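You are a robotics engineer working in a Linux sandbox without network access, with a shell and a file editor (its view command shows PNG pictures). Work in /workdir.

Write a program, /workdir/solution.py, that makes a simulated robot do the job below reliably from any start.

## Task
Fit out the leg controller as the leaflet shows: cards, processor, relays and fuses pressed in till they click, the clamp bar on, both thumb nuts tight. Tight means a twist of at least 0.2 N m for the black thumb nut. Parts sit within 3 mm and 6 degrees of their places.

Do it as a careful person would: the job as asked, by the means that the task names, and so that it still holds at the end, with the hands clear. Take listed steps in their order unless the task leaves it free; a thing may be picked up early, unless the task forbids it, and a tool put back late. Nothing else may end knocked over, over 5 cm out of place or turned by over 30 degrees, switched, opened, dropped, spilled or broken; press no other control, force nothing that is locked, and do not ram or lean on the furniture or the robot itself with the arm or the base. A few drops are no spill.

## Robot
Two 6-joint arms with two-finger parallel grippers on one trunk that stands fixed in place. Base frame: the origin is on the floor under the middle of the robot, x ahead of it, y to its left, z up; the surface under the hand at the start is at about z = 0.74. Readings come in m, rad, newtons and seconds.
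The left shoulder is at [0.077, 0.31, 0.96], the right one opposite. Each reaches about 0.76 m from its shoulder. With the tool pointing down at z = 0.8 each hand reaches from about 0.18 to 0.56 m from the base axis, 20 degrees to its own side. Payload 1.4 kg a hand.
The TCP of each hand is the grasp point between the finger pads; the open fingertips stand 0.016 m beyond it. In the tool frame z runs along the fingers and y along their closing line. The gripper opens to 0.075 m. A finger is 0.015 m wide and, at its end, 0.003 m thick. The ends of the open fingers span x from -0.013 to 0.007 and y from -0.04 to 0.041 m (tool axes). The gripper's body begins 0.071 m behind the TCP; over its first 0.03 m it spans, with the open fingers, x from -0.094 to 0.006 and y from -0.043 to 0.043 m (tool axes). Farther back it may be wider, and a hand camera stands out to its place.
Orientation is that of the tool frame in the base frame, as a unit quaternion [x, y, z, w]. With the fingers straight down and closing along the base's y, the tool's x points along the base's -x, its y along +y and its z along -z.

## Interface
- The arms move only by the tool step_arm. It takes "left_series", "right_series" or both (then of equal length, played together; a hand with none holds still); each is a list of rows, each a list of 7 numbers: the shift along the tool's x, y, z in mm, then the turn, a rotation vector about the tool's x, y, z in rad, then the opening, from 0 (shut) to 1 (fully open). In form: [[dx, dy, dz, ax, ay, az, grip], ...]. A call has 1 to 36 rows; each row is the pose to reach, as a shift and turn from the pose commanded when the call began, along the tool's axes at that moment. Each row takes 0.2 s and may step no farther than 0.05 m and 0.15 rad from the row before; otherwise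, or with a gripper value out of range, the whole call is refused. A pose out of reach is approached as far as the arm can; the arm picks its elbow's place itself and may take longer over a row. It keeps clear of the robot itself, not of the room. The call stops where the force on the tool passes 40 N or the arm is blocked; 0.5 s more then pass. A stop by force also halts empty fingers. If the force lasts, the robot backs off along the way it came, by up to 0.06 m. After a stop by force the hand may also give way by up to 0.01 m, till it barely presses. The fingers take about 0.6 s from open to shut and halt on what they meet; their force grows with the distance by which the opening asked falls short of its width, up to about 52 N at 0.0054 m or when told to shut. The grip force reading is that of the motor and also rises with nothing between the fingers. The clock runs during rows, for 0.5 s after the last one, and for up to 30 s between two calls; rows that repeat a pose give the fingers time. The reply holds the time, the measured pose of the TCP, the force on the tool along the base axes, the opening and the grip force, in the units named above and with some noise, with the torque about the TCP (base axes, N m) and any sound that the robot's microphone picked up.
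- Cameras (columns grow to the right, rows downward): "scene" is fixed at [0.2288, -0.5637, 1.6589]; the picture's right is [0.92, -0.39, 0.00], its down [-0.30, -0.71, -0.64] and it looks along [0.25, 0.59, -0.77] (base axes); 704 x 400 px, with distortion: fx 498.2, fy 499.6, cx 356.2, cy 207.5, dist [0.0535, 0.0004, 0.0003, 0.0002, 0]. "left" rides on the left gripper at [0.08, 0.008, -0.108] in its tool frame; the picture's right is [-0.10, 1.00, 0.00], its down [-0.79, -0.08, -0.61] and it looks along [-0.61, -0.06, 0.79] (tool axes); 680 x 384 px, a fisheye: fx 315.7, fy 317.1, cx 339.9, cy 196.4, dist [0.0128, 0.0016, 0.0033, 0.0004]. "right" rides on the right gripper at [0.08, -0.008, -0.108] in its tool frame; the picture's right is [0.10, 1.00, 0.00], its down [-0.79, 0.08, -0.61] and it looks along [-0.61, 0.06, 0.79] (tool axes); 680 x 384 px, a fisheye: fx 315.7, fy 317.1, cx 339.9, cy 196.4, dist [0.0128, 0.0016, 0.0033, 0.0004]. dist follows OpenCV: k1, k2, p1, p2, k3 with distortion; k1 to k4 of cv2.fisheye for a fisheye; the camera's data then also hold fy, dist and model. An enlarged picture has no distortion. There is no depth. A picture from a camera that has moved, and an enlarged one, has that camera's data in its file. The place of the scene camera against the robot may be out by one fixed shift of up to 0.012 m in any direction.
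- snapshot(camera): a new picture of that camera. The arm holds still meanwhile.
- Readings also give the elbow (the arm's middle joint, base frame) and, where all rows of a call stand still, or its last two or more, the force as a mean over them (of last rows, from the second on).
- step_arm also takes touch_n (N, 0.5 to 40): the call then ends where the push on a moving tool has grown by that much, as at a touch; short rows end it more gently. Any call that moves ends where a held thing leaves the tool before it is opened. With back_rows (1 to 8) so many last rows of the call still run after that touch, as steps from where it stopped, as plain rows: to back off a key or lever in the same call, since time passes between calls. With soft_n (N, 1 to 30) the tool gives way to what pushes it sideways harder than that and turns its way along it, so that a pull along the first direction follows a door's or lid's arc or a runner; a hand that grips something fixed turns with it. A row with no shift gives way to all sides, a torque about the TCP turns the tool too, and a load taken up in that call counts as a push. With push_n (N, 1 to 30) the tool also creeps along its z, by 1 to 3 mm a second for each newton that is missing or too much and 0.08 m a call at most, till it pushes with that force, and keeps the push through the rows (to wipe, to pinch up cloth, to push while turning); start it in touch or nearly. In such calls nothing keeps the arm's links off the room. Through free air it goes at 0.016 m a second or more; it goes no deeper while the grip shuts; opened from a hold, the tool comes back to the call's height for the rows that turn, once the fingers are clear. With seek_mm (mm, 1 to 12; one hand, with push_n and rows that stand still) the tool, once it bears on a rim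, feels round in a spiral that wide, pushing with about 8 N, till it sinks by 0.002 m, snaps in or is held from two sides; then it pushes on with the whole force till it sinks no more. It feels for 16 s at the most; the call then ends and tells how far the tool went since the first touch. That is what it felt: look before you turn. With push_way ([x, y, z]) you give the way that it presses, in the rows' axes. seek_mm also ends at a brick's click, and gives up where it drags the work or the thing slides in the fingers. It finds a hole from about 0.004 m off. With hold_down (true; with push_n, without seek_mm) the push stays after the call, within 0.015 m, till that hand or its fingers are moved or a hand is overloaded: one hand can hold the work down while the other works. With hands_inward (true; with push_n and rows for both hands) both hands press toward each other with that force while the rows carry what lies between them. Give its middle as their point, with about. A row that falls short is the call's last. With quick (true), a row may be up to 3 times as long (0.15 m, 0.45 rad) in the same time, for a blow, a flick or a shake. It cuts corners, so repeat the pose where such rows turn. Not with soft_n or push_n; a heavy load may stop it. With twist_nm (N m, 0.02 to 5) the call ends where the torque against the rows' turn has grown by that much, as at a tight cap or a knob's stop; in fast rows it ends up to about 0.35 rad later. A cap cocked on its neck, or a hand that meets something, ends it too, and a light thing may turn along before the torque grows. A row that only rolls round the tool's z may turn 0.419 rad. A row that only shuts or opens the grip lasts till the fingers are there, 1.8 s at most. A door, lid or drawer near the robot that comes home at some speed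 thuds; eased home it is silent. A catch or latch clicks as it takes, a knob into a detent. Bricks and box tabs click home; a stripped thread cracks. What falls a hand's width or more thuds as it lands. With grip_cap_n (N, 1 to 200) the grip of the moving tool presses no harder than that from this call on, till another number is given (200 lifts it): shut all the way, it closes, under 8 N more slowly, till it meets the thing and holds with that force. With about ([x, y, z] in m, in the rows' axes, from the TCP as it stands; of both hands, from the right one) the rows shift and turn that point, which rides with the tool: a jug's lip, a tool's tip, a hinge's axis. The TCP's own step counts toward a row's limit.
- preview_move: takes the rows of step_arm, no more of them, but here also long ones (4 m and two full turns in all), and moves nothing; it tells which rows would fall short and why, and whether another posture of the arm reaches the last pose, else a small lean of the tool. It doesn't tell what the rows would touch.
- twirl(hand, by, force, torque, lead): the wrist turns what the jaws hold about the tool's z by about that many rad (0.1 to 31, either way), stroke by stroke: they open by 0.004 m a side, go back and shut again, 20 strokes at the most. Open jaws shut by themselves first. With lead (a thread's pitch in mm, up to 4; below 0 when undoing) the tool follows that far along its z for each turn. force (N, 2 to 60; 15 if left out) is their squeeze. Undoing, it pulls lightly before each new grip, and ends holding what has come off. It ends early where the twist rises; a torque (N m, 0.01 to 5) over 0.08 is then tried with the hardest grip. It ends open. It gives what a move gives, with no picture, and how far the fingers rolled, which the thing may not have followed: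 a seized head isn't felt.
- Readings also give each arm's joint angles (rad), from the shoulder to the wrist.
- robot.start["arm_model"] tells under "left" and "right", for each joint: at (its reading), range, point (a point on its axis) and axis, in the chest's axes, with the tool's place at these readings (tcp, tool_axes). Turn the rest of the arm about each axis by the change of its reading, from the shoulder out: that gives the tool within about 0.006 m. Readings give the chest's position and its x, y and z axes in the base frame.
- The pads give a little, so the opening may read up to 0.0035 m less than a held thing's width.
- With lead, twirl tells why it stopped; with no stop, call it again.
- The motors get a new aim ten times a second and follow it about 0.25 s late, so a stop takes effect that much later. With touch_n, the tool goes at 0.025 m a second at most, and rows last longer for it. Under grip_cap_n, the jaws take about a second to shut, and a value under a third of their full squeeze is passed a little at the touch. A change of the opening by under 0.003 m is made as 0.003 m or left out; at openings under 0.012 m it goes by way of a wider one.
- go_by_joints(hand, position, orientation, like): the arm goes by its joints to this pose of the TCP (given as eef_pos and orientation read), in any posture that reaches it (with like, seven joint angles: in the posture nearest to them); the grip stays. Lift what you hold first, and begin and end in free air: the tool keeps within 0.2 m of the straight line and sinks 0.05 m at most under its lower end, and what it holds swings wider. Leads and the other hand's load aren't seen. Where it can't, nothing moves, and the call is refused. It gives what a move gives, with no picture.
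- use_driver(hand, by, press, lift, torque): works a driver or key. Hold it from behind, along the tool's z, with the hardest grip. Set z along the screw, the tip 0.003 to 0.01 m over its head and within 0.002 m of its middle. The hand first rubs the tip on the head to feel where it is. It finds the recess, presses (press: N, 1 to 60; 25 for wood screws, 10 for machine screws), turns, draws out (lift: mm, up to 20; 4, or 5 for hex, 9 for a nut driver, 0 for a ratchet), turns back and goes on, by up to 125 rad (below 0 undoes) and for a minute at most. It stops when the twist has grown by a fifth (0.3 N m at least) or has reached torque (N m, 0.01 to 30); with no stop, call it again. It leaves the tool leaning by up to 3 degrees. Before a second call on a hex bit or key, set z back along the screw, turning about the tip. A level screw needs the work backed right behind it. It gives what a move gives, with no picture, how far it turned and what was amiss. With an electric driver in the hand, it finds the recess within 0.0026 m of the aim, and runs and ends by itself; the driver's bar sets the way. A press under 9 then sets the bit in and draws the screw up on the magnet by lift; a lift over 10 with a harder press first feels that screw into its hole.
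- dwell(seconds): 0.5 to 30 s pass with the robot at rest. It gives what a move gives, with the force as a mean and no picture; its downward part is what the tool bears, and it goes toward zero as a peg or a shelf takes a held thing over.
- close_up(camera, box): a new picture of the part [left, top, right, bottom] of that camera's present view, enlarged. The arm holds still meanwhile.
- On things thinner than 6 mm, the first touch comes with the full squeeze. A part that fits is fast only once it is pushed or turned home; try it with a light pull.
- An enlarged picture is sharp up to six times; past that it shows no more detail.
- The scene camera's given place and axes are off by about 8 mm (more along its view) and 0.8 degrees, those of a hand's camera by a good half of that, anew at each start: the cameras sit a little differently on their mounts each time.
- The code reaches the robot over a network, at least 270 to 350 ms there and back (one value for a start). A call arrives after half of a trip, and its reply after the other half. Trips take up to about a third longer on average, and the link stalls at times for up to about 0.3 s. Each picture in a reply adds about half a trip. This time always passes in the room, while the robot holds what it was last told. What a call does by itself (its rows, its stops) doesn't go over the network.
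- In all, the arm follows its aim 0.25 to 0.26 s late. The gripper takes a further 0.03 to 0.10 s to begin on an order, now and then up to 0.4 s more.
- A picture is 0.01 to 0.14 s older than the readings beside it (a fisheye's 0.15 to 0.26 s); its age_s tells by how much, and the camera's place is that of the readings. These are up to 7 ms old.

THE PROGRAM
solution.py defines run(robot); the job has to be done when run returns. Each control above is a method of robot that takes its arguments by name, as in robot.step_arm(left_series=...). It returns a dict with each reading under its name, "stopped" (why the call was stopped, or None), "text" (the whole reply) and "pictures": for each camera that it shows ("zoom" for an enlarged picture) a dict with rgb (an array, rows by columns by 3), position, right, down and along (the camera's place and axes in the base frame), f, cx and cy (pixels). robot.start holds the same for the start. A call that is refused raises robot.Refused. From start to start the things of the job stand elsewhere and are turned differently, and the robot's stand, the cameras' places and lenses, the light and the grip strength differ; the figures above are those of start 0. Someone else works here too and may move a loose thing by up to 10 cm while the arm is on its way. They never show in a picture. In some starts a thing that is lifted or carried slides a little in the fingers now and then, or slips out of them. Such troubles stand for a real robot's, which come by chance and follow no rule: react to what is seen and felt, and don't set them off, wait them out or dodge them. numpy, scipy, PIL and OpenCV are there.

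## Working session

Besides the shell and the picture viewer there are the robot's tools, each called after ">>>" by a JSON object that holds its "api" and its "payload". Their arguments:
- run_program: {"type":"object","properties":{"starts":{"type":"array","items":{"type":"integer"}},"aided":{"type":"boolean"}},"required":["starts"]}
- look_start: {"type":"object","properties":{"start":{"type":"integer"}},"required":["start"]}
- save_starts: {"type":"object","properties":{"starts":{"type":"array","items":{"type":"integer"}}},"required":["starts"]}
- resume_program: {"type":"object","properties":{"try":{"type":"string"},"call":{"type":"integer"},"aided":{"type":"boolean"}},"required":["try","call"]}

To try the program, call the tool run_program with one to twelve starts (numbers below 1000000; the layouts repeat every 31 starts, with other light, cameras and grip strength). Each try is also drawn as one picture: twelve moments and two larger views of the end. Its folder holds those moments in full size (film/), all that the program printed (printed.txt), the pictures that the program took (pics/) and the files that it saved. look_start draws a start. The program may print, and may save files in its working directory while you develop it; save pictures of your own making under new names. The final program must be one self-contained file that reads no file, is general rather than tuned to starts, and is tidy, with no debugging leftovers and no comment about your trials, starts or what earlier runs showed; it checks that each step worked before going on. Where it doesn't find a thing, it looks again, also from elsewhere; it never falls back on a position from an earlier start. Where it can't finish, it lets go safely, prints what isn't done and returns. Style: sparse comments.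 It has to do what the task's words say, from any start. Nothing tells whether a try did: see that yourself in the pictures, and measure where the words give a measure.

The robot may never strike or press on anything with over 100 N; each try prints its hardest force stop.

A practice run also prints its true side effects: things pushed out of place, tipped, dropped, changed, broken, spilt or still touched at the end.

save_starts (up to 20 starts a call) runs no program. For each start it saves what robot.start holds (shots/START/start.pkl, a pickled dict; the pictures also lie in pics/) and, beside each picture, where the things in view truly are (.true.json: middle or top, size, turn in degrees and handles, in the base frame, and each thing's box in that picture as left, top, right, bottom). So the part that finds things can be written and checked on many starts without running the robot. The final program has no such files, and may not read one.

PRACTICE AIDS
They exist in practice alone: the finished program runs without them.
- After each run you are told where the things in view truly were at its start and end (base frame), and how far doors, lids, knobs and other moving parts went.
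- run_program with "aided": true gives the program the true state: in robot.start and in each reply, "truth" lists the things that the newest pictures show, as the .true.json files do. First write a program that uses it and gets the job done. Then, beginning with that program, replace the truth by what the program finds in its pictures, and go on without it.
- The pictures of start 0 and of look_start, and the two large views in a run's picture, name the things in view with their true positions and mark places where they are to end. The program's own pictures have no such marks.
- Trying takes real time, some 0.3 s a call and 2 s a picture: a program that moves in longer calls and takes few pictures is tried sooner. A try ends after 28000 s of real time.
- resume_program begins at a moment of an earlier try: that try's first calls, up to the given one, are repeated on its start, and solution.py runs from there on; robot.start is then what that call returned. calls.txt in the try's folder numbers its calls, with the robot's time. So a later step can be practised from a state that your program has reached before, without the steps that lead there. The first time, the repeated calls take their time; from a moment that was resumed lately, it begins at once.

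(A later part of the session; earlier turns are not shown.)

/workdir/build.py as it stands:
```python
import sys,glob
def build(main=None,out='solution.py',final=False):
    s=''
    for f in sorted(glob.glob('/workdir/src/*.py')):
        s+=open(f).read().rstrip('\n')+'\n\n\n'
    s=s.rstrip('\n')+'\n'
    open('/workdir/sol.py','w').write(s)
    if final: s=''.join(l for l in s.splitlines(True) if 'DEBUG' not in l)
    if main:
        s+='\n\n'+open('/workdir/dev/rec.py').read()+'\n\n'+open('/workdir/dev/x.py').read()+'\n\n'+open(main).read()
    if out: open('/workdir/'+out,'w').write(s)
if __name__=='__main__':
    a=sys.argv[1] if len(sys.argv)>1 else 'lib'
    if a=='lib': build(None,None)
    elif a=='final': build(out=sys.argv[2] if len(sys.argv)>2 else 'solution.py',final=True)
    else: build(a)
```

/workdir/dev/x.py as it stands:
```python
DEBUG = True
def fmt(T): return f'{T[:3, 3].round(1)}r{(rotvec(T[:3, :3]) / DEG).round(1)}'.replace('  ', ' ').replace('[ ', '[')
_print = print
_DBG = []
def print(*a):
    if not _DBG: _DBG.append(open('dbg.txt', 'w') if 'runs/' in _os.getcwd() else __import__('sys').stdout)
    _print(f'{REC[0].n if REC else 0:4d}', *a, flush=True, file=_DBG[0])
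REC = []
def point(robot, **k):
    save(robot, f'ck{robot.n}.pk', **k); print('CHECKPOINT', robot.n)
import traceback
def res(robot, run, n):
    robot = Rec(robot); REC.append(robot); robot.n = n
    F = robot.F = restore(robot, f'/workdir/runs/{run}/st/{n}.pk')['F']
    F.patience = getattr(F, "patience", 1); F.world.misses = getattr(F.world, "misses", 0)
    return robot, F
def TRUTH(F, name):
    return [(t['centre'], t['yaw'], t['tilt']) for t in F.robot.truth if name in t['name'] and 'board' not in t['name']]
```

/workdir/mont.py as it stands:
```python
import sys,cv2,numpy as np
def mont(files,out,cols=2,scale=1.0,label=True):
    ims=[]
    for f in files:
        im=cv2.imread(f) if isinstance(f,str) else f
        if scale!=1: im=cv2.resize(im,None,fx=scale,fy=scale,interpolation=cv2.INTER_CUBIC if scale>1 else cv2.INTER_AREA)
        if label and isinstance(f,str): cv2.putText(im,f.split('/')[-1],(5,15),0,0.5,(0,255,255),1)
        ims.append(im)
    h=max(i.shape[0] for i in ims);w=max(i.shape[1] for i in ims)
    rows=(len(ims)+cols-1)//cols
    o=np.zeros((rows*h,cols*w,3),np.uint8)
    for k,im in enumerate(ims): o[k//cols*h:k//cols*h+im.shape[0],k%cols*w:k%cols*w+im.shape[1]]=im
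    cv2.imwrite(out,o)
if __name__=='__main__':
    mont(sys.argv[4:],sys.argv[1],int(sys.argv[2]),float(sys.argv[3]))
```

```bash
cd /workdir && cat src/65_hands.py
```

```text
# ---------------------------------------------------------------- taking, handing on and letting go

MOST_SLIDE = 38.0


class Handler(Scout):
    def surroundings(self, part, arm):
        """What may hide or border on a part, as this arm's camera sees it."""
        other = self.other(arm)
        hands = [(gripper_model(round(other.gap * 2) / 2), other.pose)] * (norm(other.pose[:3, 3] - part.centre) < 250)
        return self.world.things([part], part.centre, 90 + part.model.radius) + hands

    def sight(self, part, T, view, error, play=(0.5, 0.5, 0.33)):
        """The part's pose in a view, if it is near T; T itself where too little of it shows."""
        model, others = part.model, self.surroundings(part, view.arm)
        turn, faint = 0.7 if part.arm else [0.25, 0.25, 1.5], None
        for starts, reach in (([T], error), (around(T, view, 7), 8), (around(T, view, 14), 9)):
            fit = best_fit(model, starts, [view], others, reach, held=stiffness(turn, reach * np.array(play)))
            share, area = overlap(model, fit.T, part.kind.colours[0], view, others)
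            DEBUG and print('    sight', round(fit.quality, 2), round(fit.seen), round(share, 2), round(area), (fit.centre - apply(T, model.centre)).round(1), round(part.kind.turn(fit.T, T) / DEG, 1))
            score, found = fit.quality * (0.5 + 0.5 * share) * (fit.seen > 10), between(T, fit.T, min(fit.seen / 30, 1))
            if score > 0.3:
                return found
            if area < 60 and fit.seen < 60:
                return T
            if faint is None and score > 0.19 and norm(fit.centre - apply(T, model.centre)) < 7:
                faint = found
        if not part.arm:
            self.lose(part, 'is not where it was')
        if faint is None:
            raise Trouble(f'the {part.kind.name} does not show as expected')
        return faint

    def close_in(self, arm, part, T, grasp, way, error):
        """Bring the open fingers round a part that is near the pose T, by sight; gives its pose."""
        kind, radius = part.kind, 75 + part.model.radius
        T = self.sight(part, T, self.look(arm, (T @ grasp.T)[:3, 3], radius), error)
        arm.glide(shifted(T @ grasp.T, 22 * way), 13, 5, within=2.5, tries=1)
        T = self.sight(part, T, self.look(arm, (T @ grasp.T)[:3, 3], radius), 2.5)
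        goal = T @ grasp.T
        arm.glide(goal, 8, 3, within=1.2)
        miss = arm.pose[:3, 3] - goal[:3, 3]
        DEBUG and print('    miss', (miss @ goal[:3, :3]).round(1))
        if norm(miss) > 4.5:
            raise Trouble(f'the fingers did not get round the {kind.name}')
        return T

    def shut_on(self, arm, part, T, grasp):
        """Shut the fingers on a part at the pose T, which they set square and in their middle."""
        arm.grip(0)
        DEBUG and print('    shut', round(arm.gap, 1), grasp.width)
        if arm.gap < 0.4 * grasp.width:
            raise Trouble(f'the fingers missed the {part.kind.name}')
        if arm.gap > (grasp.width + 0.4 if part.arm else max(part.kind.widths) + 2):
            raise Trouble(f'the fingers do not lie flat on the {part.kind.name}')
        held, planned = inv(arm.pose) @ T, inv(grasp.T)
        held = turned(held, np.cross(held[:3, :3] @ grasp.T[:3, 1], EY), np.zeros(3))
        held[1, 3] = planned[1, 3]
        part.arm, part.held, part.width, arm.part = arm, held, grasp.width, part

    def track(self, part, view, fresh=False):
        """Follow a part that may have slid between the fingers; gives how well it then fits the view."""
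        kind, tool, others = part.kind, part.arm.pose, self.surroundings(part, part.arm)
        x, y, z = tool[:3, :3].T
        error = 2.5 if fresh else 1.5
        along = np.outer(y, y)
        across = np.eye(3) - along
        ray = unit(across @ (part.centre - view.T[:3, 3]))
        sliding = error ** 2 * (across - 0.8 * np.outer(ray, ray)) + 0.4 ** 2 * along

        def loosely(turn):
            turning = (0.15 * DEG) ** 2 * across + (turn * DEG) ** 2 * along
            return np.linalg.inv(np.block([[turning, 0 * along], [0 * along, sliding]]))

        def fitted(T, reach, held):
            fit = fit_pose(part.model, T, [view], others, reach, held)
            return self.world.score(kind, fit, others), fit

        unmoved, first = fitted(part.pose, 1.2, stiffness(0.3, 0.3))
        score, fit = fitted(part.pose, 2.5, loosely(0.4))
        moved = fitted(part.pose, 2.5, loosely(3 * error))
        if moved[0] > score + 0.035:
            score, fit = moved
        if score < 0.35:
            starts = [shifted(turned(part.pose, y * a * DEG, tool[:3, 3] + 8 * z), d)
                      for a in (0, -18, 18) for d in (0, -7 * x, 7 * x, -7 * z, 7 * z)]
            moved = max((fitted(start, 5, loosely(3 * error)) for start in starts), key=lambda found: found[0])
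            if moved[0] > max(1.3 * score + 0.06, 0.3):
                score, fit = moved
        better = score > max(unmoved + (0 if fresh else 0.06 + 3 / (first.seen + 1)), 0.15)
        DEBUG and print('    hold', round(unmoved, 2), round(score, 2), round(fit.seen), fmt(inv(part.pose) @ fit.T) if better else '', round(part.arm.gap, 1))
        if better:
            part.held = kind.squared(inv(tool) @ fit.T, norm(kind.skew(part.held)))
        return max(score, unmoved)

    def check_hold(self, part, fresh=False):
        """See, in free air, whether and how the part sits in the fingers."""
        arm, kind, world = part.arm, part.kind, self.world
        if arm.empty:
            self.lose(part, 'has left the fingers')
        view = self.look(arm, arm.pose[:3, 3], 50 + part.model.radius)
        score = self.track(part, view, fresh)
        as_thick = part.width - 3.6 < arm.gap < part.width + 0.4
        if kind is not BARS and (not as_thick or fresh and score < 0.42):
            others = self.surroundings(part, arm)
            found = world.recognise(kind, part.centre, [view], others, [part.pose])
            held = inv(arm.pose) @ found.T
            if found.score > max(1.3 * score + 0.08, 0.42 if as_thick else 0.25) and norm(kind.skew(held)) < 0.25 and \
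                    found.support > world.refine(kind, part.pose, [view], others).support:
                DEBUG and print('    rehold', round(found.score, 2), fmt(inv(part.pose) @ found.T))
                square = fit_pose(part.model, arm.pose @ kind.squared(held), [view], others, 1.2, stiffness(0.3, 1))
                fits = world.score(kind, square, others) > 0.8 * found.score
                part.held, score = inv(arm.pose) @ square.T if fits else held, found.score
        if not as_thick:
            part.width = arm.gap + 1
            if score < 0.25:
                raise Awkward(f'the {kind.name} sits askew in the fingers')

    def let_go(self, arm, width, distance=40):
        """Open the fingers a little and draw them away."""
        arm.relax()
        self.release(arm)
        arm.grip(width + 2 * RELEASE)
        start = arm.pose
        self.withdraw(arm, way_up(start), distance)

    def part_hands(self):
        """Draw two hands apart that are close together, by a way that the robot's own guard lets pass."""
        if self.apart(self.arms[0], self.arms[0].pose[None])[0] > 25:
            return
        heights, options = self.heights(), []
        for arm, hand, k in itertools.product(self.arms, self.arms, range(12)):
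            way = hand.pose[:3, :3] @ rot(EY * k * math.pi / 6) @ EZ
            poses = slid(arm.pose, np.array(WITHDRAWAL)[:, None] * way)
            gaps = np.minimum(self.apart(arm, poses), heights.above(self.cloud(arm, poses)).min(1))
            if arm.joints(poses)[1].min() > -0.03 and gaps[-1] > gaps[0] + 5:
                options.append((min(gaps.min(), 3) + 0.03 * min(gaps[-1], 40), arm, poses))
        for _, arm, poses in sorted(options, key=lambda option: -option[0]):
            aims = [arm.command(T) for T in poses]
            if arm.allows(aims):
                DEBUG and print('    parted', arm.hand, round(_, 1), fmt(inv(arm.pose) @ poses[-1]))
                return arm.play(aims + aims[-1:])

    def pick(self, part, arm, grasp):
        goal = part.T @ grasp.T
        way = way_up(goal)
        stand_off = pick_costs(arm, self.heights(part), goal[None], np.array([grasp.width]))[1][0]
        part.tried.append(goal)
        self.park(self.other(arm))
        self.go(arm, shifted(goal, 45 * way), grasp.width + 2 * stand_off)
        part.T = self.close_in(arm, part, part.T, grasp, way, 4)
        self.shut_on(arm, part, part.T, grasp)
        start = arm.pose
        board = None if self.lifts(arm) else self.work_loose(part, start)
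        self.withdraw(arm, EZ, 30, hold=3)
        self.check_hold(part, fresh=True)
        if board is not None:
            self.search_near(self.world.estimate.place(board)[:3, 3], 130)

    def lifts(self, arm):
        """Raise a part a little; False if more than its own weight hangs on the hand."""
        self.withdraw(arm, EZ, 22, hold=4)
        DEBUG and print('    lifted', arm.force, arm.lead)
        return arm.force[2] > -2.6

    def work_loose(self, part, start):
        """Lower a part that has caught on something to the tool pose `start` and twist it free; gives that thing."""
        arm, world, wire = part.arm, self.world, part.model.wire(1.0)
        foot = apply(start @ part.held, wire[wire[:, 2] < wire[:, 2].min() + 5])
        foot = foot[foot[:, 2] > foot[:, 2].min() + 2]
        board, place = min(world.marks(), key=lambda mark: mark[0].distance(apply(inv(mark[1]), foot)).min())
        at = foot[board.distance(apply(inv(place), foot)).argmin()]
        world.estimate.loosen(board, 6, 5)
        for turn in np.array([25, -25, 45, -45]) * DEG:
            arm.push(start, 0, at)
            T = turned(shifted(start, 3 * EZ), turn * EZ, at)
            DEBUG and print('    twist', turn / DEG, at, arm.joints_at(T)[1])
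            if arm.joints_at(T)[1] > 0:
                arm.push(T, 0, at)
                if self.lifts(arm):
                    return board
        arm.push(start, 0, at)
        self.let_go(arm, part.width)
        raise Trouble(f'the {part.kind.name} is caught')

    def drag(self, part):
        """Slide a part, with the fingertips on its top, to a handier place; gives whether that could be tried."""
        heights, top = self.heights(part), apply(part.T, part.kind.body)
        top -= Heights([(part.model, part.T)]).above(top) * EZ
        for shift in free_shifts(self.arms, heights, part)[:20]:
            arm, T = fingertip_pose(self.arms, heights, top, shift)
            if arm:
                break
        else:
            return False
        DEBUG and print('    drag', arm.hand, top.round(), shift.round(), fmt(T))
        self.park(self.other(arm))
        self.go(arm, shifted(T, 35 * EZ), 0.0)
        for height, stride in ((12, 9), (2, 5)):
            before = part.centre
            part.T = self.sight(part, part.T, self.look(arm, top, 100), 4)
            T, top = shifted(T, part.centre - before), top + part.centre - before
            arm.glide(shifted(T, height * EZ), stride, 3, within=2)
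        gone = arm.tow(T, shift, 5, top)
        self.withdraw(arm, EZ, 35)
        part.T, part.tried = shifted(part.T, gone), []
        return True

    def handy_place(self):
        """Where the chassis should stand: a little nearer if a seat is hard to reach and there is room."""
        world, worst = self.world, hardest_seat(self.arms, self.world.chassis)
        options = [(worst - 3, world.chassis)]
        if worst > 7:
            fixed = Heights(world.things([CHASSIS, *world.parts]))
            loose = Heights([(p.model, p.T) for p in world.parts if not world.over_chassis(p.centre)])
            wire = apply(world.chassis, CHASSIS.wire(4.0)) + EZ
            for a in (0, -10, 10, -25, 25):
                shift = rot(EZ * a * DEG) @ [-MOST_SLIDE, 0, 0]
                way, T = wire + np.linspace(0.3, 1, 5)[:, None, None] * shift, shifted(world.chassis, shift)
                if fixed.above(way, 2).min() > 0:
                    options.append((hardest_seat(self.arms, T) + 3 * (loose.above(way, 3).min() < 0), T))
        return min(options, key=lambda option: option[0])[1][:3, 3]

    def slide_chassis(self):
        """Draw the chassis to its handy place by one of its card slots."""
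        world = self.world
        for _ in range(3):
            start, shift = world.chassis, self.handy_place - world.chassis[:3, 3]
            if norm(shift) < 7:
                return
            riders = [p for p in world.parts if world.over_chassis(p.centre)]
            arm, grip = slot_grip(self.arms, self.heights(), start, shift)
            DEBUG and print('  slide', arm.hand, shift.round(1), fmt(grip))
            self.park(self.other(arm))
            self.go(arm, shifted(start @ grip, 45 * EZ), SLOT_WIDTH + 10)
            for height, stride in ((22, 13), (0, 8)):
                self.look(arm, (start @ grip)[:3, 3], 100)
                arm.glide(shifted(world.chassis @ grip, height * EZ), stride, 4, within=1.5)
            arm.grip(0)
            DEBUG and print('    shut', round(arm.gap, 1))
            if SLOT_WIDTH - 3.6 < arm.gap < SLOT_WIDTH + 0.5:
                T = arm.pose
                try:
                    arm.tow(T, shift, -4, T[:3, 3], lead=75)
                finally:
                    world.estimate.slide((arm.pose - T)[:2, 3])
            self.let_go(arm, SLOT_WIDTH)
            views = []
            for _ in range(3):
                views.append(self.view_of(world.chassis[:3, 3], 280, earlier=views))
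            for part in riders:
                part.T = world.chassis @ inv(start) @ part.T
            DEBUG and print('    slid', fmt(start), fmt(world.chassis))

    def hand_over(self, part, grasp, T):
        giver, taker = part.arm, self.other(part.arm)
        self.park(taker)
        self.go(giver, T @ inv(part.held))
        before, width = part.held, part.width
        self.check_hold(part)
        if norm(apply(inv(before) @ part.held, part.model.centre) - part.model.centre) > 1.5:
            return
        goal = part.pose @ grasp.T
        self.failed[part.kind].append((taker.hand, grasp.T))
        self.go(taker, backed(goal, 55), grasp.width + 2 * RELEASE)
        try:
            T = self.close_in(taker, part, part.pose, grasp, -goal[:3, 2], 6)
            self.shut_on(taker, part, T, grasp)
        except Trouble:
            taker.grip(grasp.width + 2 * RELEASE)
            self.withdraw(taker, -taker.pose[:3, 2], 55)
            raise
        self.failed[part.kind].pop()
        giver.part = None
        giver.grip(width + 2 * RELEASE)
        self.withdraw(giver, -giver.pose[:3, 2], 55)
        self.park(giver)
        taker.play([taker.aim])
        self.check_hold(part, fresh=True)

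    def set_down(self, part):
        """Lay a held part on a clear spot of the table, on a side that it stays on if that can be."""
        arm, kind, heights = part.arm, part.kind, self.heights()
        wire = kind.model.wire(4.0)
        spots = np.array(list(itertools.product(range(360, 620, 20), range(-440, 441, 20), [TABLE + 1])), float)
        lying, costs = [], []
        for way in kind.tumbled(np.eye(4)) + [pose(DOWN) @ part.held]:
            pts = apply(way, wire)
            foot = pts[pts[:, 2] < pts[:, 2].min() + 1.2]
            T = shifted(way, -apply(way, kind.body) * [1, 1, 0] - pts[:, 2].min() * EZ)
            lying += [pose(rot(EZ * k * math.pi / 6)) @ T for k in range(12)]
            shaky = np.ptp(foot[:, :2], axis=0).min() < 0.25 * np.ptp(pts[:, 2])
            costs += [4 * shaky + (way[2, 2] < 0.9)] * 12
        for room, lift in itertools.product((60, 30, 10), (0, 5, 10)):
            ring = np.array([(r * math.cos(a), r * math.sin(a), 0) for a in np.arange(24) * math.pi / 12
                             for r in np.linspace(0, min(kind.model.radius, 36) + room, 8)])
            clear = spots[heights.above(spots[:, None] + ring, 8).min(1) > 0]
            clear = clear[np.argsort(np.linalg.norm(clear - [440, SIDE[arm.hand] * 120, TABLE], axis=1))[:60:3]]
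            if len(clear):
                places = np.array([shifted(T, spot + lift * EZ) for spot in clear for T in lying])
                poses, pts = places @ inv(part.held), spread(places, wire[::5])
                cost = pick_costs(arm, heights, poses, np.full(len(poses), part.width))[0] + np.tile(costs, len(clear))
                cost[(heights.above(pts, 14).min(1) < 0) | (pts[..., 0].min(1) < 325)] = np.inf
                if np.isfinite(cost.min()):
                    goal = poses[cost.argmin()]
                    self.park(self.other(arm))
                    self.go(arm, shifted(goal, 45 * EZ))
                    arm.glide(shifted(goal, -EZ), 12, 4, within=1.5)
                    self.let_go(arm, part.width)
                    part.tried = []
                    return
        raise Trouble(f'there is no place to lay the {kind.name}')
```

```bash
cd /workdir && awk '$1>=596 && $1<=617' runs/075_start170/dbg.txt | sed 's/  */ /g' | cut -c1-200; ls runs/075_start170/ | head -20; ls runs/075_start170/pics | awk -F_ '$1>=596 && $1<=625' | grep png; cat src/40_arm.py
```

```text
 596 time green fuse 714 59
 599 way [19. -2.]
 602 inspect yellow fuse 0.56 0.33 [652. -311.8 740.8]r[-123.2 8.2 122. ] 1 [ 0.3 -2.2 -2.4]
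 602 cost 24.3
 602 plan yellow fuse ('right', '[-15.7 0. 9.1]r[155.9 0. 90. ]', 28.8, '[642.8 -310.6 760.7]r[11.2 149.1 -2. ]')
 602 way [ 8. -2.]
 604 sight 0.71 59 0.65 62 [ 2.8 -0.4 -5.9] 1.1
 609 sight 0.0 0 0.0 0 [0. 0. 0.] 0.0
 611 miss [22. -2.3 2.9]
 611 TROUBLE Trouble the fingers did not get round the yellow fuse 
 615 way [ 3. -4.]
 617 inspect yellow fuse 0.37 0.91 [616.8 -310.4 743. ]r[7.1 97.5 -7.3] 172 [-25. -0.2 -2.8]
 617 way [ 3. -6.]
calls.txt
dbg.txt
film
film.png
log.pk
pics
printed.txt
solution.py
st
596_zoom.png
598_zoom.png
602_zoom.png
611_zoom.png
613_zoom.png
616_zoom.png
620_zoom.png
# ---------------------------------------------------------------- the arms

HANDS = ('left', 'right')
SIDE = {'left': 1, 'right': -1}
DOWN = np.diag([-1.0, 1.0, -1.0])
FULL_GAP = 75.0
BASE_PLAY = 0.15 * DEG
JOINT_STIFFNESS = np.array([80, 80, 80, 10, 10, 10]) * 1000.0    # N mm / rad


class Trouble(Exception):
    """A step did not work as meant."""


class Awkward(Trouble):
    """A part cannot be fitted as it is held."""


class Lost(Trouble):
    """A part is no longer at `point`."""

    def __init__(self, text, point=None):
        super().__init__(text)
        self.point = point


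class Shifted(Trouble):
    """The chassis is no longer in its known place."""


def camera_pose(picture):
    u, _, v = np.linalg.svd(np.column_stack([picture['right'], picture['down'], picture['along']]))
    return pose(u @ v, np.array(picture['position']) * 1000)


def tool_pose(reply, hand):
    return pose(Rotation.from_quat(reply[hand + '_orientation']).as_matrix(),
                np.array(reply[hand + '_eef_pos']) * 1000)


class Estimate:
    """A Kalman filter over both arms' errors and the places of the things that lie flat on the table.

    Per arm: joint offsets, a shift of the whole arm, a shift of the tool, and the joints' passing play.
    """
    OFFSET, SHIFT, TOOL, PLAY = slice(0, 6), slice(6, 9), slice(9, 12), slice(12, 18)
    PLAY_SD = np.array([0.1, 0.15, 0.25, 0.25, 0.15, 0.12]) * DEG
    BEND_SD = np.r_[np.array([0.05, 0.1, 0.1, 0.2, 0.15, 0.1]) * DEG, 1.0, 1.0, 1.2]
    MARKS = (CHASSIS, CARD_BOARD, FUSE_BOARD)

    def __init__(self):
        arm = np.r_[np.array([1, 1.2, 1.2, 3, 2, 4]) * DEG, 10, 10, 5, 1, 0.5, 1, self.PLAY_SD]
        self.x = np.zeros(45)
        self.P = np.diag(np.r_[arm, arm, np.ones(9)] ** 2)
        self.found = {}
        self.touched = False

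    @staticmethod
    def of_arm(hand):
        return 18 * HANDS.index(hand) + np.arange(18)

    def of_mark(self, model):
        return 36 + 3 * self.MARKS.index(model) + np.arange(3)

    def place(self, model):
        turn, x, y = self.x[self.of_mark(model)]
        return pose(rot(EZ * turn), [x, y, TABLE])

    def add(self, model, T):
        i = self.of_mark(model)
        self.x[i] = yaw_of(T), T[0, 3], T[1, 3]
        self.fix(model)
        self.P[i, i] = (10 * DEG) ** 2, 40 ** 2, 40 ** 2
        self.found[model] = True

    def loosen(self, model, shift, turn):
        i = self.of_mark(model)
        self.P[i, i] += np.array([turn * DEG, shift, shift]) ** 2

    def touch(self):
        """Work on the chassis may have shifted it."""
        self.touched = True
        self.loosen(CHASSIS, 0.5, 0.15)

    def slide(self, shift):
        self.touched = True
        self.x[self.of_mark(CHASSIS)[1:]] += shift
        self.loosen(CHASSIS, 5, 3)

    def fix(self, model):
        i = self.of_mark(model)
        self.P[i], self.P[:, i] = 0, 0

    def moved(self, hand, change):
        """After a move the joints' play is partly new, and the arm bends a little otherwise."""
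        i = self.of_arm(hand)[:self.SHIFT.stop]
        self.P[i, i] += self.BEND_SD ** 2 * min(np.abs(change).max(), 1.0)
        i = self.of_arm(hand)[self.PLAY]
        keep = np.exp(-(np.abs(change) + 0.002) / 0.03)
        self.x[i] *= keep
        self.P[i] *= keep[:, None]
        self.P[:, i] *= keep
        self.P[i, i] += self.PLAY_SD ** 2 * (1 - keep ** 2)

    def jacobian(self, model, hand, q, at):
        """How a mark seems to turn about `at` and to shift, for each error, as that hand's camera sees it."""
        T, points, axes = fk(hand, q)
        J = np.zeros((6, len(self.x)))
        arm, (turn, x, y) = self.of_arm(hand), self.of_mark(model)
        J[:, arm[self.OFFSET]] = J[:, arm[self.PLAY]] = -np.vstack([axes.T, np.cross(axes, at - points).T])
        J[3:, arm[self.SHIFT]], J[3:, arm[self.TOOL]] = -np.eye(3), -T[:3, :3]
        J[2, turn], J[3:, turn] = 1, np.cross(EZ, at - self.place(model)[:3, 3])
        J[3, x] = J[4, y] = 1
        return J

    def update(self, J, error, noise):
        S = J @ self.P @ J.T + noise
        K = self.P @ J.T @ np.linalg.inv(S)
        self.x += K @ error
        self.P -= K @ S @ K.T
        self.P = (self.P + self.P.T) / 2


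class Arm:
    def __init__(self, robot, hand, estimate):
        self.robot, self.hand, self.estimate = robot, hand, estimate
        self.reading = self.aim = tool_pose(robot.start, hand)
        self.q = ik(hand, self.reading)[0]
        self.slack = 0.0
        self.mount = self.given_mount = inv(self.reading) @ camera_pose(robot.start['pictures'][hand])
        self.take(robot.start)
        self.opening = FULL_GAP
        self.heard = ''
        self.gain = np.ones(3)
        self.settled = self.adrift = False
        self.part = None

    def take(self, reply):
        self.gap = reply[self.hand + '_finger_gap'] * 1000
        self.angles = reply[self.hand + '_joint angles']
        self.force = np.array(reply.get(self.hand + '_mean force', reply[self.hand + '_contact_force']))
        self.twist = reply[self.hand + '_wrist_torque'][2]
        self.note(tool_pose(reply, self.hand))

    def note(self, reading):
        q = ik(self.hand, reading)[0]
        self.slack = float(np.clip(self.slack - (q[0] - self.q[0]), -BASE_PLAY, BASE_PLAY))
        self.reading, self.q = reading, q

    def joint_error(self):
        x = self.estimate.x[self.estimate.of_arm(self.hand)]
        return x[Estimate.OFFSET] + x[Estimate.PLAY] + [self.slack, 0, 0, 0, 0, 0]

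    def pose_at(self, q):
        """Where the tool truly is at these joint readings."""
        x = self.estimate.x[self.estimate.of_arm(self.hand)]
        T = fk(self.hand, q + self.joint_error())[0]
        return shifted(T, x[Estimate.SHIFT] + T[:3, :3] @ x[Estimate.TOOL])

    @property
    def pose(self):
        return self.pose_at(self.q)

    def joints(self, poses):
        """The joint readings that put the tool truly at these poses, and their margins."""
        x = self.estimate.x[self.estimate.of_arm(self.hand)]
        R, p = poses[:, :3, :3], poses[:, :3, 3]
        return ik_many(self.hand, R, p - x[Estimate.SHIFT] - R @ x[Estimate.TOOL], self.joint_error())

    def joints_at(self, T):
        q, margin = self.joints(T[None])
        return q[0], float(margin[0])

    def command(self, T):
        return fk(self.hand, self.joints_at(T)[0])[0]

    def rows(self, aims):
        back = inv(self.aim)
        grip = float(np.clip(self.opening / FULL_GAP, 0, 1))
        return [[*map(float, np.r_[(back @ T)[:3, 3], rotvec((back @ T)[:3, :3])]), grip] for T in aims]

    def after(self, reply, aim):
        """Take in the reply to a move; gives why it was stopped, if it was."""
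        before = self.q
        self.take(reply)
        self.heard += str(reply.get('heard') or '')
        stopped = reply['stopped'] or ('stopped short' if 'hand out of reach' in reply['text'] else None)
        self.aim = self.reading if stopped else aim
        if stopped:
            self.adrift = 'is now the measured one' not in stopped
        self.estimate.moved(self.hand, self.q - before)
        DEBUG and (stopped or reply.get('heard')) and print('      !', stopped, reply.get('heard'))
        return stopped

    def send(self, aims, **options):
        return self.after(self.robot.step_arm(**{self.hand + '_series': self.rows(aims)}, **options), aims[-1])

    def allows(self, aims):
        return 'fall short' not in self.robot.preview_move(**{self.hand + '_series': self.rows(aims)})['text']

    def play(self, aims, **options):
        """Run through commanded poses, in as many calls as it takes."""
        for i in range(0, len(aims), 36):
            stopped = self.send(aims[i:i + 36], **options)
            if stopped:
                raise Trouble(f'the {self.hand} arm was {stopped}')

    def straight(self, goal, pace, start=None):
        start = self.aim if start is None else start
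        turn = angle(goal[:3, :3], start[:3, :3])
        n = int(max(norm(goal[:3, 3] - start[:3, 3]) / pace, turn / min(0.12, pace / 60)))
        return [between(start, goal, (i + 1) / (n + 1)) for i in range(n + 1)]

    @property
    def empty(self):
        return self.gap < 2.5

    @property
    def lead(self):
        return self.aim[:3, 3] - self.reading[:3, 3]

    def glide(self, T, stride, pace, within=1.0, tries=2):
        """Go to the true pose T in strides, each of which makes up for sag and friction; False if held up."""
        start, last, free = self.pose, self.q, None
        n = int(norm(T[:3, 3] - start[:3, 3]) / stride) + 1
        for k in range(1, n + tries + 1):
            q = self.joints_at(between(start, T, min(k / n, 1)))[0]
            goal = fk(self.hand, ik(self.hand, self.aim)[0] + q - last + 0.75 * (last - self.q))[0]
            self.play(self.straight(goal, pace if k < n else pace / 2) + [goal])
            last, free = q, self.lead if free is None else free
            DEBUG > 1 and print('        glide', k, n, (self.pose[:3, 3] - between(start, T, min(k / n, 1))[:3, 3]).round(1), self.lead.round(1))
            if norm(self.lead - free) > 10:
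                return False
            if k >= n and norm(self.pose[:3, 3] - T[:3, 3]) < within:
                break
        return True

    def feel(self, force, width):
        """Bear down and feel round for a hole; the command, which creeps meanwhile, is then set anew."""
        self.send([self.aim] * 2, push_n=force, seek_mm=width, push_way=[float(c) for c in -self.aim[2, :3]])
        self.aim = self.reading
        self.anchor()

    def pressing(self, T, force, at):
        """The command with which the tool, held at T, pushes down on the point `at` with that force."""
        q, force = self.joints_at(T)[0], -force * EZ
        torques = jacobian(self.hand, q).T @ np.r_[force, np.cross(at - T[:3, 3], force)]
        return fk(self.hand, q + torques / JOINT_STIFFNESS)[0]

    def push(self, T, force, at):
        goal = self.pressing(T, force, at)
        self.play(self.straight(goal, 6) + [goal] * 2)

    def thrust(self, T, force, at):
        """Press down hard and ease off again in one call: the arm bends too far to be left so."""
        start, goal = self.aim, self.pressing(T, force, at)
        pace = max(9, norm(goal[:3, 3] - start[:3, 3]) / 16)
        return not self.send(self.straight(goal, pace) + [goal] * 4 + self.straight(start, 25, goal))

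    def tow(self, T, shift, force, at, lead=40):
        """Lead the tool on from the pose T against whatever drags at it, pushing down; gives how far it has gone."""
        ahead = gone = np.zeros(3)
        while norm(shift - gone) > 4 and norm(ahead - gone) < lead and norm(ahead) < norm(shift) + lead:
            self.push(shifted(T, ahead), force, at + ahead)
            gone = (self.pose[:3, 3] - T[:3, 3]) * [1, 1, 0]
            ahead = ahead + unit(shift - gone) * min(norm(shift - gone), 15)
            DEBUG and print('      gone', gone.round(1), self.force, fmt(inv(T) @ self.pose))
        self.relax()
        return gone

    def relax(self):
        self.play(self.straight(self.reading, 8) + [self.reading])

    def anchor(self):
        """Give the present aim as an absolute pose, where the robot may have changed the command by itself."""
        position, orientation = self.aim[:3, 3] / 1000, Rotation.from_matrix(self.aim[:3, :3]).as_quat()
        try:
            reply = self.robot.go_by_joints(hand=self.hand, position=position.tolist(),
                                            orientation=orientation.tolist(), like=self.angles)
            self.adrift = False
            self.after(reply, self.aim)
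        except self.robot.Refused:
            self.adrift = True
        DEBUG and print('      anchored', self.lead.round(1), round(angle(self.aim[:3, :3], self.reading[:3, :3]) / DEG, 1))

    def sweep(self, goals, hold=0):
        """Move joint by joint through the given joint readings, slowing down at the end."""
        if self.adrift:
            self.anchor()
        way = [ik(self.hand, self.aim)[0]]
        for goal in goals:
            way += list(np.linspace(way[-1], goal, int(np.abs(goal - way[-1]).max() / 0.008) + 2)[1:])
        aims, last, pace = [fk(self.hand, way[-1])[0]], way[-1], 0.12
        for q in way[-2:0:-1]:
            T = fk(self.hand, q)[0]
            elbow = abs(q[2] - last[2]) / np.interp(q[2], [0.6, 1.1], [0.03, 0.15])
            if max(norm(T[:3, 3] - aims[-1][:3, 3]) / 34, angle(T[:3, :3], aims[-1][:3, :3]) / 0.115, elbow) > pace:
                aims.append(T)
                last, pace = q, min(1.0, pace * 1.8)
        self.play(aims[::-1] + aims[:1] * hold)
        if self.adrift or norm(self.lead) > 14:
            self.anchor()

    def grip(self, opening, cap=200):
        self.opening = min(opening, FULL_GAP)
        self.play([self.aim], grip_cap_n=cap)

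    def screens(self):
        return [(gripper_model(round(self.gap * 2) / 2), inv(self.mount))]

    def look(self, point=None, radius=None):
        """An enlarged picture of what lies within `radius` of a point, or of all that the camera can give."""
        uv, half = np.array([340.0, 194.0]), 190
        if point is not None:
            v = apply(inv(self.pose @ self.mount), point)
            uv += 316 * math.atan2(math.hypot(v[0], v[1]), v[2]) * unit(v[:2])
            half = int(np.clip(316 * math.atan2(radius, norm(v)), 57, 190))
        u, v = np.clip(uv, half, [680 - half, 384 - half])
        reply = self.robot.close_up(camera=self.hand, box=[int(c) for c in (u - half, v - half, u + half, v + half)])
        self.heard += str(reply.get('heard') or '')
        picture = reply['pictures']['zoom']
        self.given = camera_pose(picture)
        self.note(self.given @ inv(self.given_mount))
        view = View(picture, self.pose @ self.mount, self.gain, self.screens())
        view.arm, view.q = self, self.q
        if point is not None:
            view.distance = min(view.distance, norm(point - view.T[:3, 3]))
        return view

    def calibrate(self):
        """Find where the camera truly sits by looking at the open fingers."""
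        self.opening = FULL_GAP
        self.play([self.aim] * 6)
        reading = self.reading
        view = self.look()
        self.given_mount = inv(reading) @ self.given
        self.note(reading)
        view.T, view.screens = self.mount, []
        fingers = gripper_model(round(self.gap, 1))
        fit = fit_pose(fingers, np.eye(4), [view], error=14, held=stiffness(0.5, 6), count=500)
        if fit.quality > 0.5:
            self.mount = inv(fit.T) @ self.mount
        return fit.quality > 0.5

    def correct(self, model, fit, view, pull=None):
        """Take a fit of a mark into the estimate; `pull` is the information that drew the fit to its known place."""
        known = self.estimate.place(model)
        centre = apply(known, model.centre)
        J = self.estimate.jacobian(model, self.hand, view.q + self.joint_error(), centre)
        noise = np.linalg.inv(fit.info + stiffness(30, 300))
        off = np.r_[rotvec(fit.T[:3, :3] @ known[:3, :3].T), fit.centre - centre]
        if pull is not None:
            off += noise @ pull @ off
        floor = stiffness(0.03, 0.05) if model is CHASSIS else stiffness(0.3, 0.4)
        self.estimate.update(J, off, noise + np.linalg.inv(floor))
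        view.T = self.pose_at(view.q) @ self.mount

    def locate(self, model, view, others=()):
        """Correct the estimate, and the view's pose, by a mark as the view shows it."""
        known = self.estimate.place(model)
        centre = apply(known, model.centre)
        J = self.estimate.jacobian(model, self.hand, view.q + self.joint_error(), centre)
        doubt = J @ self.estimate.P @ J.T
        error = 3 * math.sqrt(np.trace(doubt[3:, 3:]) / 2 + np.trace(doubt[:3, :3]) * 50 ** 2)
        held = np.linalg.inv(doubt * 4)
        fit = fit_pose(model, known, [view], others, np.clip(error, 2.5, 16), held=held, count=500)
        if model is CHASSIS and fit.quality < 0.45 and fit.seen > 100 and self.estimate.touched:
            starts = [shifted(known, [x, y, 0]) for x in (-14, -7, 0, 7, 14) for y in (-14, -7, 0, 7, 14)]
            pushed = best_fit(model, starts, [view], others, 6, held=stiffness([0.4, 0.4, 3], [6, 6, 1.5]), count=400)
            DEBUG and print('      pushed?', round(fit.quality, 2), round(pushed.quality, 2), (pushed.centre - centre).round(1))
            slight = norm(pushed.centre - centre) < 10 and abs(pushed.centre[2] - centre[2]) < 3
            if pushed.quality > max(fit.quality + 0.1, 0.33 if slight else 0.42) and pushed.seen > 100:
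                self.estimate.loosen(model, 12, 3)
                self.correct(model, pushed, view)
                return pushed
        if fit.quality > (0.28 if model is CHASSIS else 0.4) and fit.seen > 50:
            self.correct(model, fit, view, held)
        return fit
```

```bash
cd /workdir && cat dev/mz.py; sed -n 590,625p runs/075_start170/calls.txt; ls runs/075_start170/st | head; grep -n "class Rec" -A45 build.py dev/*.py | head -90
```

```text
import sys,glob,os,cv2
sys.path.insert(0,'/workdir')
from mont import mont
run,a,b=sys.argv[1],int(sys.argv[2]),int(sys.argv[3])
cols=int(sys.argv[4]) if len(sys.argv)>4 else 5
fs=sorted((int(os.path.basename(f).split('_')[0]),f) for f in glob.glob(f'/workdir/runs/{run}/pics/*_zoom.png'))
fs=[f for n,f in fs if a<=n<=b]
print([os.path.basename(f)[:-9] for f in fs])
mont(fs,'/workdir/tmp/a.png',cols,1500/cols/cv2.imread(fs[0]).shape[1])
590 1266.9 s go_by_joints
591 1267.1 s close_up
592 1271.9 s step_arm
593 1273.1 s step_arm
594 1274.3 s step_arm
595 1275.5 s step_arm
596 1278.1 s step_arm
597 1282.9 s step_arm
598 1288.2 s step_arm
599 1288.4 s close_up
600 1296.8 s step_arm
601 1298.2 s step_arm
602 1298.5 s close_up
603 1305.3 s step_arm
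604 1305.6 s close_up
605 1307.5 s step_arm
606 1308.8 s step_arm
607 1311.2 s step_arm
608 1312.6 s step_arm
609 1312.9 s close_up
610 1314.7 s step_arm
611 1316.5 s step_arm
612 1317.7 s step_arm
613 1319.0 s step_arm
614 1325.0 s step_arm
615 1325.3 s close_up
616 1329.7 s step_arm
617 1330.0 s close_up
618 1336.3 s step_arm
619 1336.6 s close_up
620 1340.7 s step_arm
621 1341.0 s close_up
622 1343.5 s step_arm
623 1344.7 s step_arm
624 1347.4 s step_arm
625 1347.7 s close_up
1.pk
10.pk
1002.pk
1004.pk
1007.pk
1009.pk
1011.pk
1016.pk
1030.pk
1032.pk
dev/re.py:3:exec(open('/workdir/dev/rec.py').read().replace("class Rec:","class Rec:"),sol.__dict__); exec(open('/workdir/dev/x.py').read(),sol.__dict__)
dev/re.py-4-class Replay:
dev/re.py-5-    def __init__(s,run,n):
dev/re.py-6-        s.L=[e for e in load(run,False) if e[1]!='note']; s.n=n; s.start=s.L[0][3]
dev/re.py-7-    def __getattr__(s,name):
dev/re.py-8-        def call(**k):
dev/re.py-9-            s.n+=1; e=s.L[s.n]; assert e[0]==s.n and e[1]==name,(s.n,e[1],name)
dev/re.py-10-            for p in e[3].get('pictures',{}).values(): rgb(p)
dev/re.py-11-            return e[3]
dev/re.py-12-        return call
dev/re.py-13-def runname(p): return glob.glob(f'/workdir/runs/{p}')[0].split('/')[-1]
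dev/re.py-14-def state(run,n):
dev/re.py-15-    r=Replay(run,n); d=sol.restore(r,(glob.glob(f'/workdir/runs/{run}/ck{n}.pk')+[f'/workdir/runs/{run}/st/{n}.pk'])[0]); sol.REC[:]=[r]; return r,d
dev/re.py-16-fmt=sol.fmt
--
dev/rec.py:3:class Rec:
dev/rec.py-4-    def __init__(s, robot, pics=True):
dev/rec.py-5-        s.robot = robot; s.start = robot.start; s.Refused = robot.Refused
dev/rec.py-6-        s.f = open('log.pk', 'wb'); s.n = 0; s.pics = pics; s.F = None; s.truth = []
dev/rec.py-7-        s.put('start', {}, robot.start)
dev/rec.py-8-    def put(s, name, k, r):
dev/rec.py-9-        r = dict(r)
dev/rec.py-10-        P = {}
dev/rec.py-11-        for c, p in (r.get('pictures') or {}).items():
dev/rec.py-12-            p = dict(p)
dev/rec.py-13-            rgb = p.pop('rgb')
dev/rec.py-14-            if s.pics: p['png'] = cv2.imencode('.jpg', rgb[..., ::-1], [cv2.IMWRITE_JPEG_QUALITY, 98, cv2.IMWRITE_JPEG_SAMPLING_FACTOR, cv2.IMWRITE_JPEG_SAMPLING_FACTOR_444])[1]
dev/rec.py-15-            P[c] = p
dev/rec.py-16-        r['pictures'] = P
dev/rec.py-17-        _pk.dump((s.n, name, k, r), s.f); s.f.flush()
dev/rec.py-18-    def note(s, k, **r):
dev/rec.py-19-        _pk.dump((s.n, 'note', k, r), s.f); s.f.flush()
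dev/rec.py-20-    def __getattr__(s, name):
dev/rec.py-21-        fn = getattr(s.robot, name)
dev/rec.py-22-        def call(**k):
dev/rec.py-23-            if name == 'close_up' and s.F is not None:
dev/rec.py-24-                _os.makedirs('st', exist_ok=True); save(s, f'st/{s.n}.pk', F=s.F)
dev/rec.py-25-            r = fn(**k); s.n += 1
dev/rec.py-26-            s.truth = r.get('truth') or s.truth
dev/rec.py-27-            s.put(name, k, r)
dev/rec.py-28-            return r
dev/rec.py-29-        return call
dev/rec.py-30-def rpose(r, h):
dev/rec.py-31-    return pose(Rotation.from_quat(r[h + '_orientation']).as_matrix(), np.array(r[h + '_eef_pos']) * 1000)
dev/rec.py-32-def _named():
dev/rec.py-33-    out = {}
dev/rec.py-34-    for k, v in list(globals().items()):
dev/rec.py-35-        if isinstance(v, dict) and k.isupper():
dev/rec.py-36-            out.update({f'{k}:{j}': w for j, w in v.items() if type(w).__name__ in ('Model', 'Kind')})
dev/rec.py-37-        elif isinstance(v, list) and k == 'FUSE_KINDS':
dev/rec.py-38-            out.update({f'{k}:{j}': w for j, w in enumerate(v)})
dev/rec.py-39-        elif type(v).__name__ in ('Model', 'Kind') or (isinstance(v, type) and v.__module__ == Rec.__module__): out[k] = v
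dev/rec.py-40-    return out
dev/rec.py-41-def save(robot, name, **k):
dev/rec.py-42-    ids = {id(v): n for n, v in _named().items()}; ids[id(robot)] = 'ROBOT'
dev/rec.py-43-    class P(_pk.Pickler):
dev/rec.py-44-        def persistent_id(s, o):
dev/rec.py-45-            if type(o).__name__ == 'View': return 'NONE'
dev/rec.py-46-            if isinstance(o, dict) and 'pictures' in o and o['pictures']: return 'NONE'
dev/rec.py-47-            return ids.get(id(o))
dev/rec.py-48-    with open(name if '.' in name else f'/workdir/tmp/{name}.pk', 'wb') as f: P(f).dump(k)
```

```bash
cd /workdir && python3 -m dev.mz 075_start170 596 621 4; cat dev/re.py | sed -n 1,3p; sed -n 16,60p dev/re.py
```

```text
['596', '598', '602', '611', '613', '616', '620']
from dev.vis import *
import sol,glob,io,pickle
exec(open('/workdir/dev/rec.py').read().replace("class Rec:","class Rec:"),sol.__dict__); exec(open('/workdir/dev/x.py').read(),sol.__dict__)
fmt=sol.fmt
```

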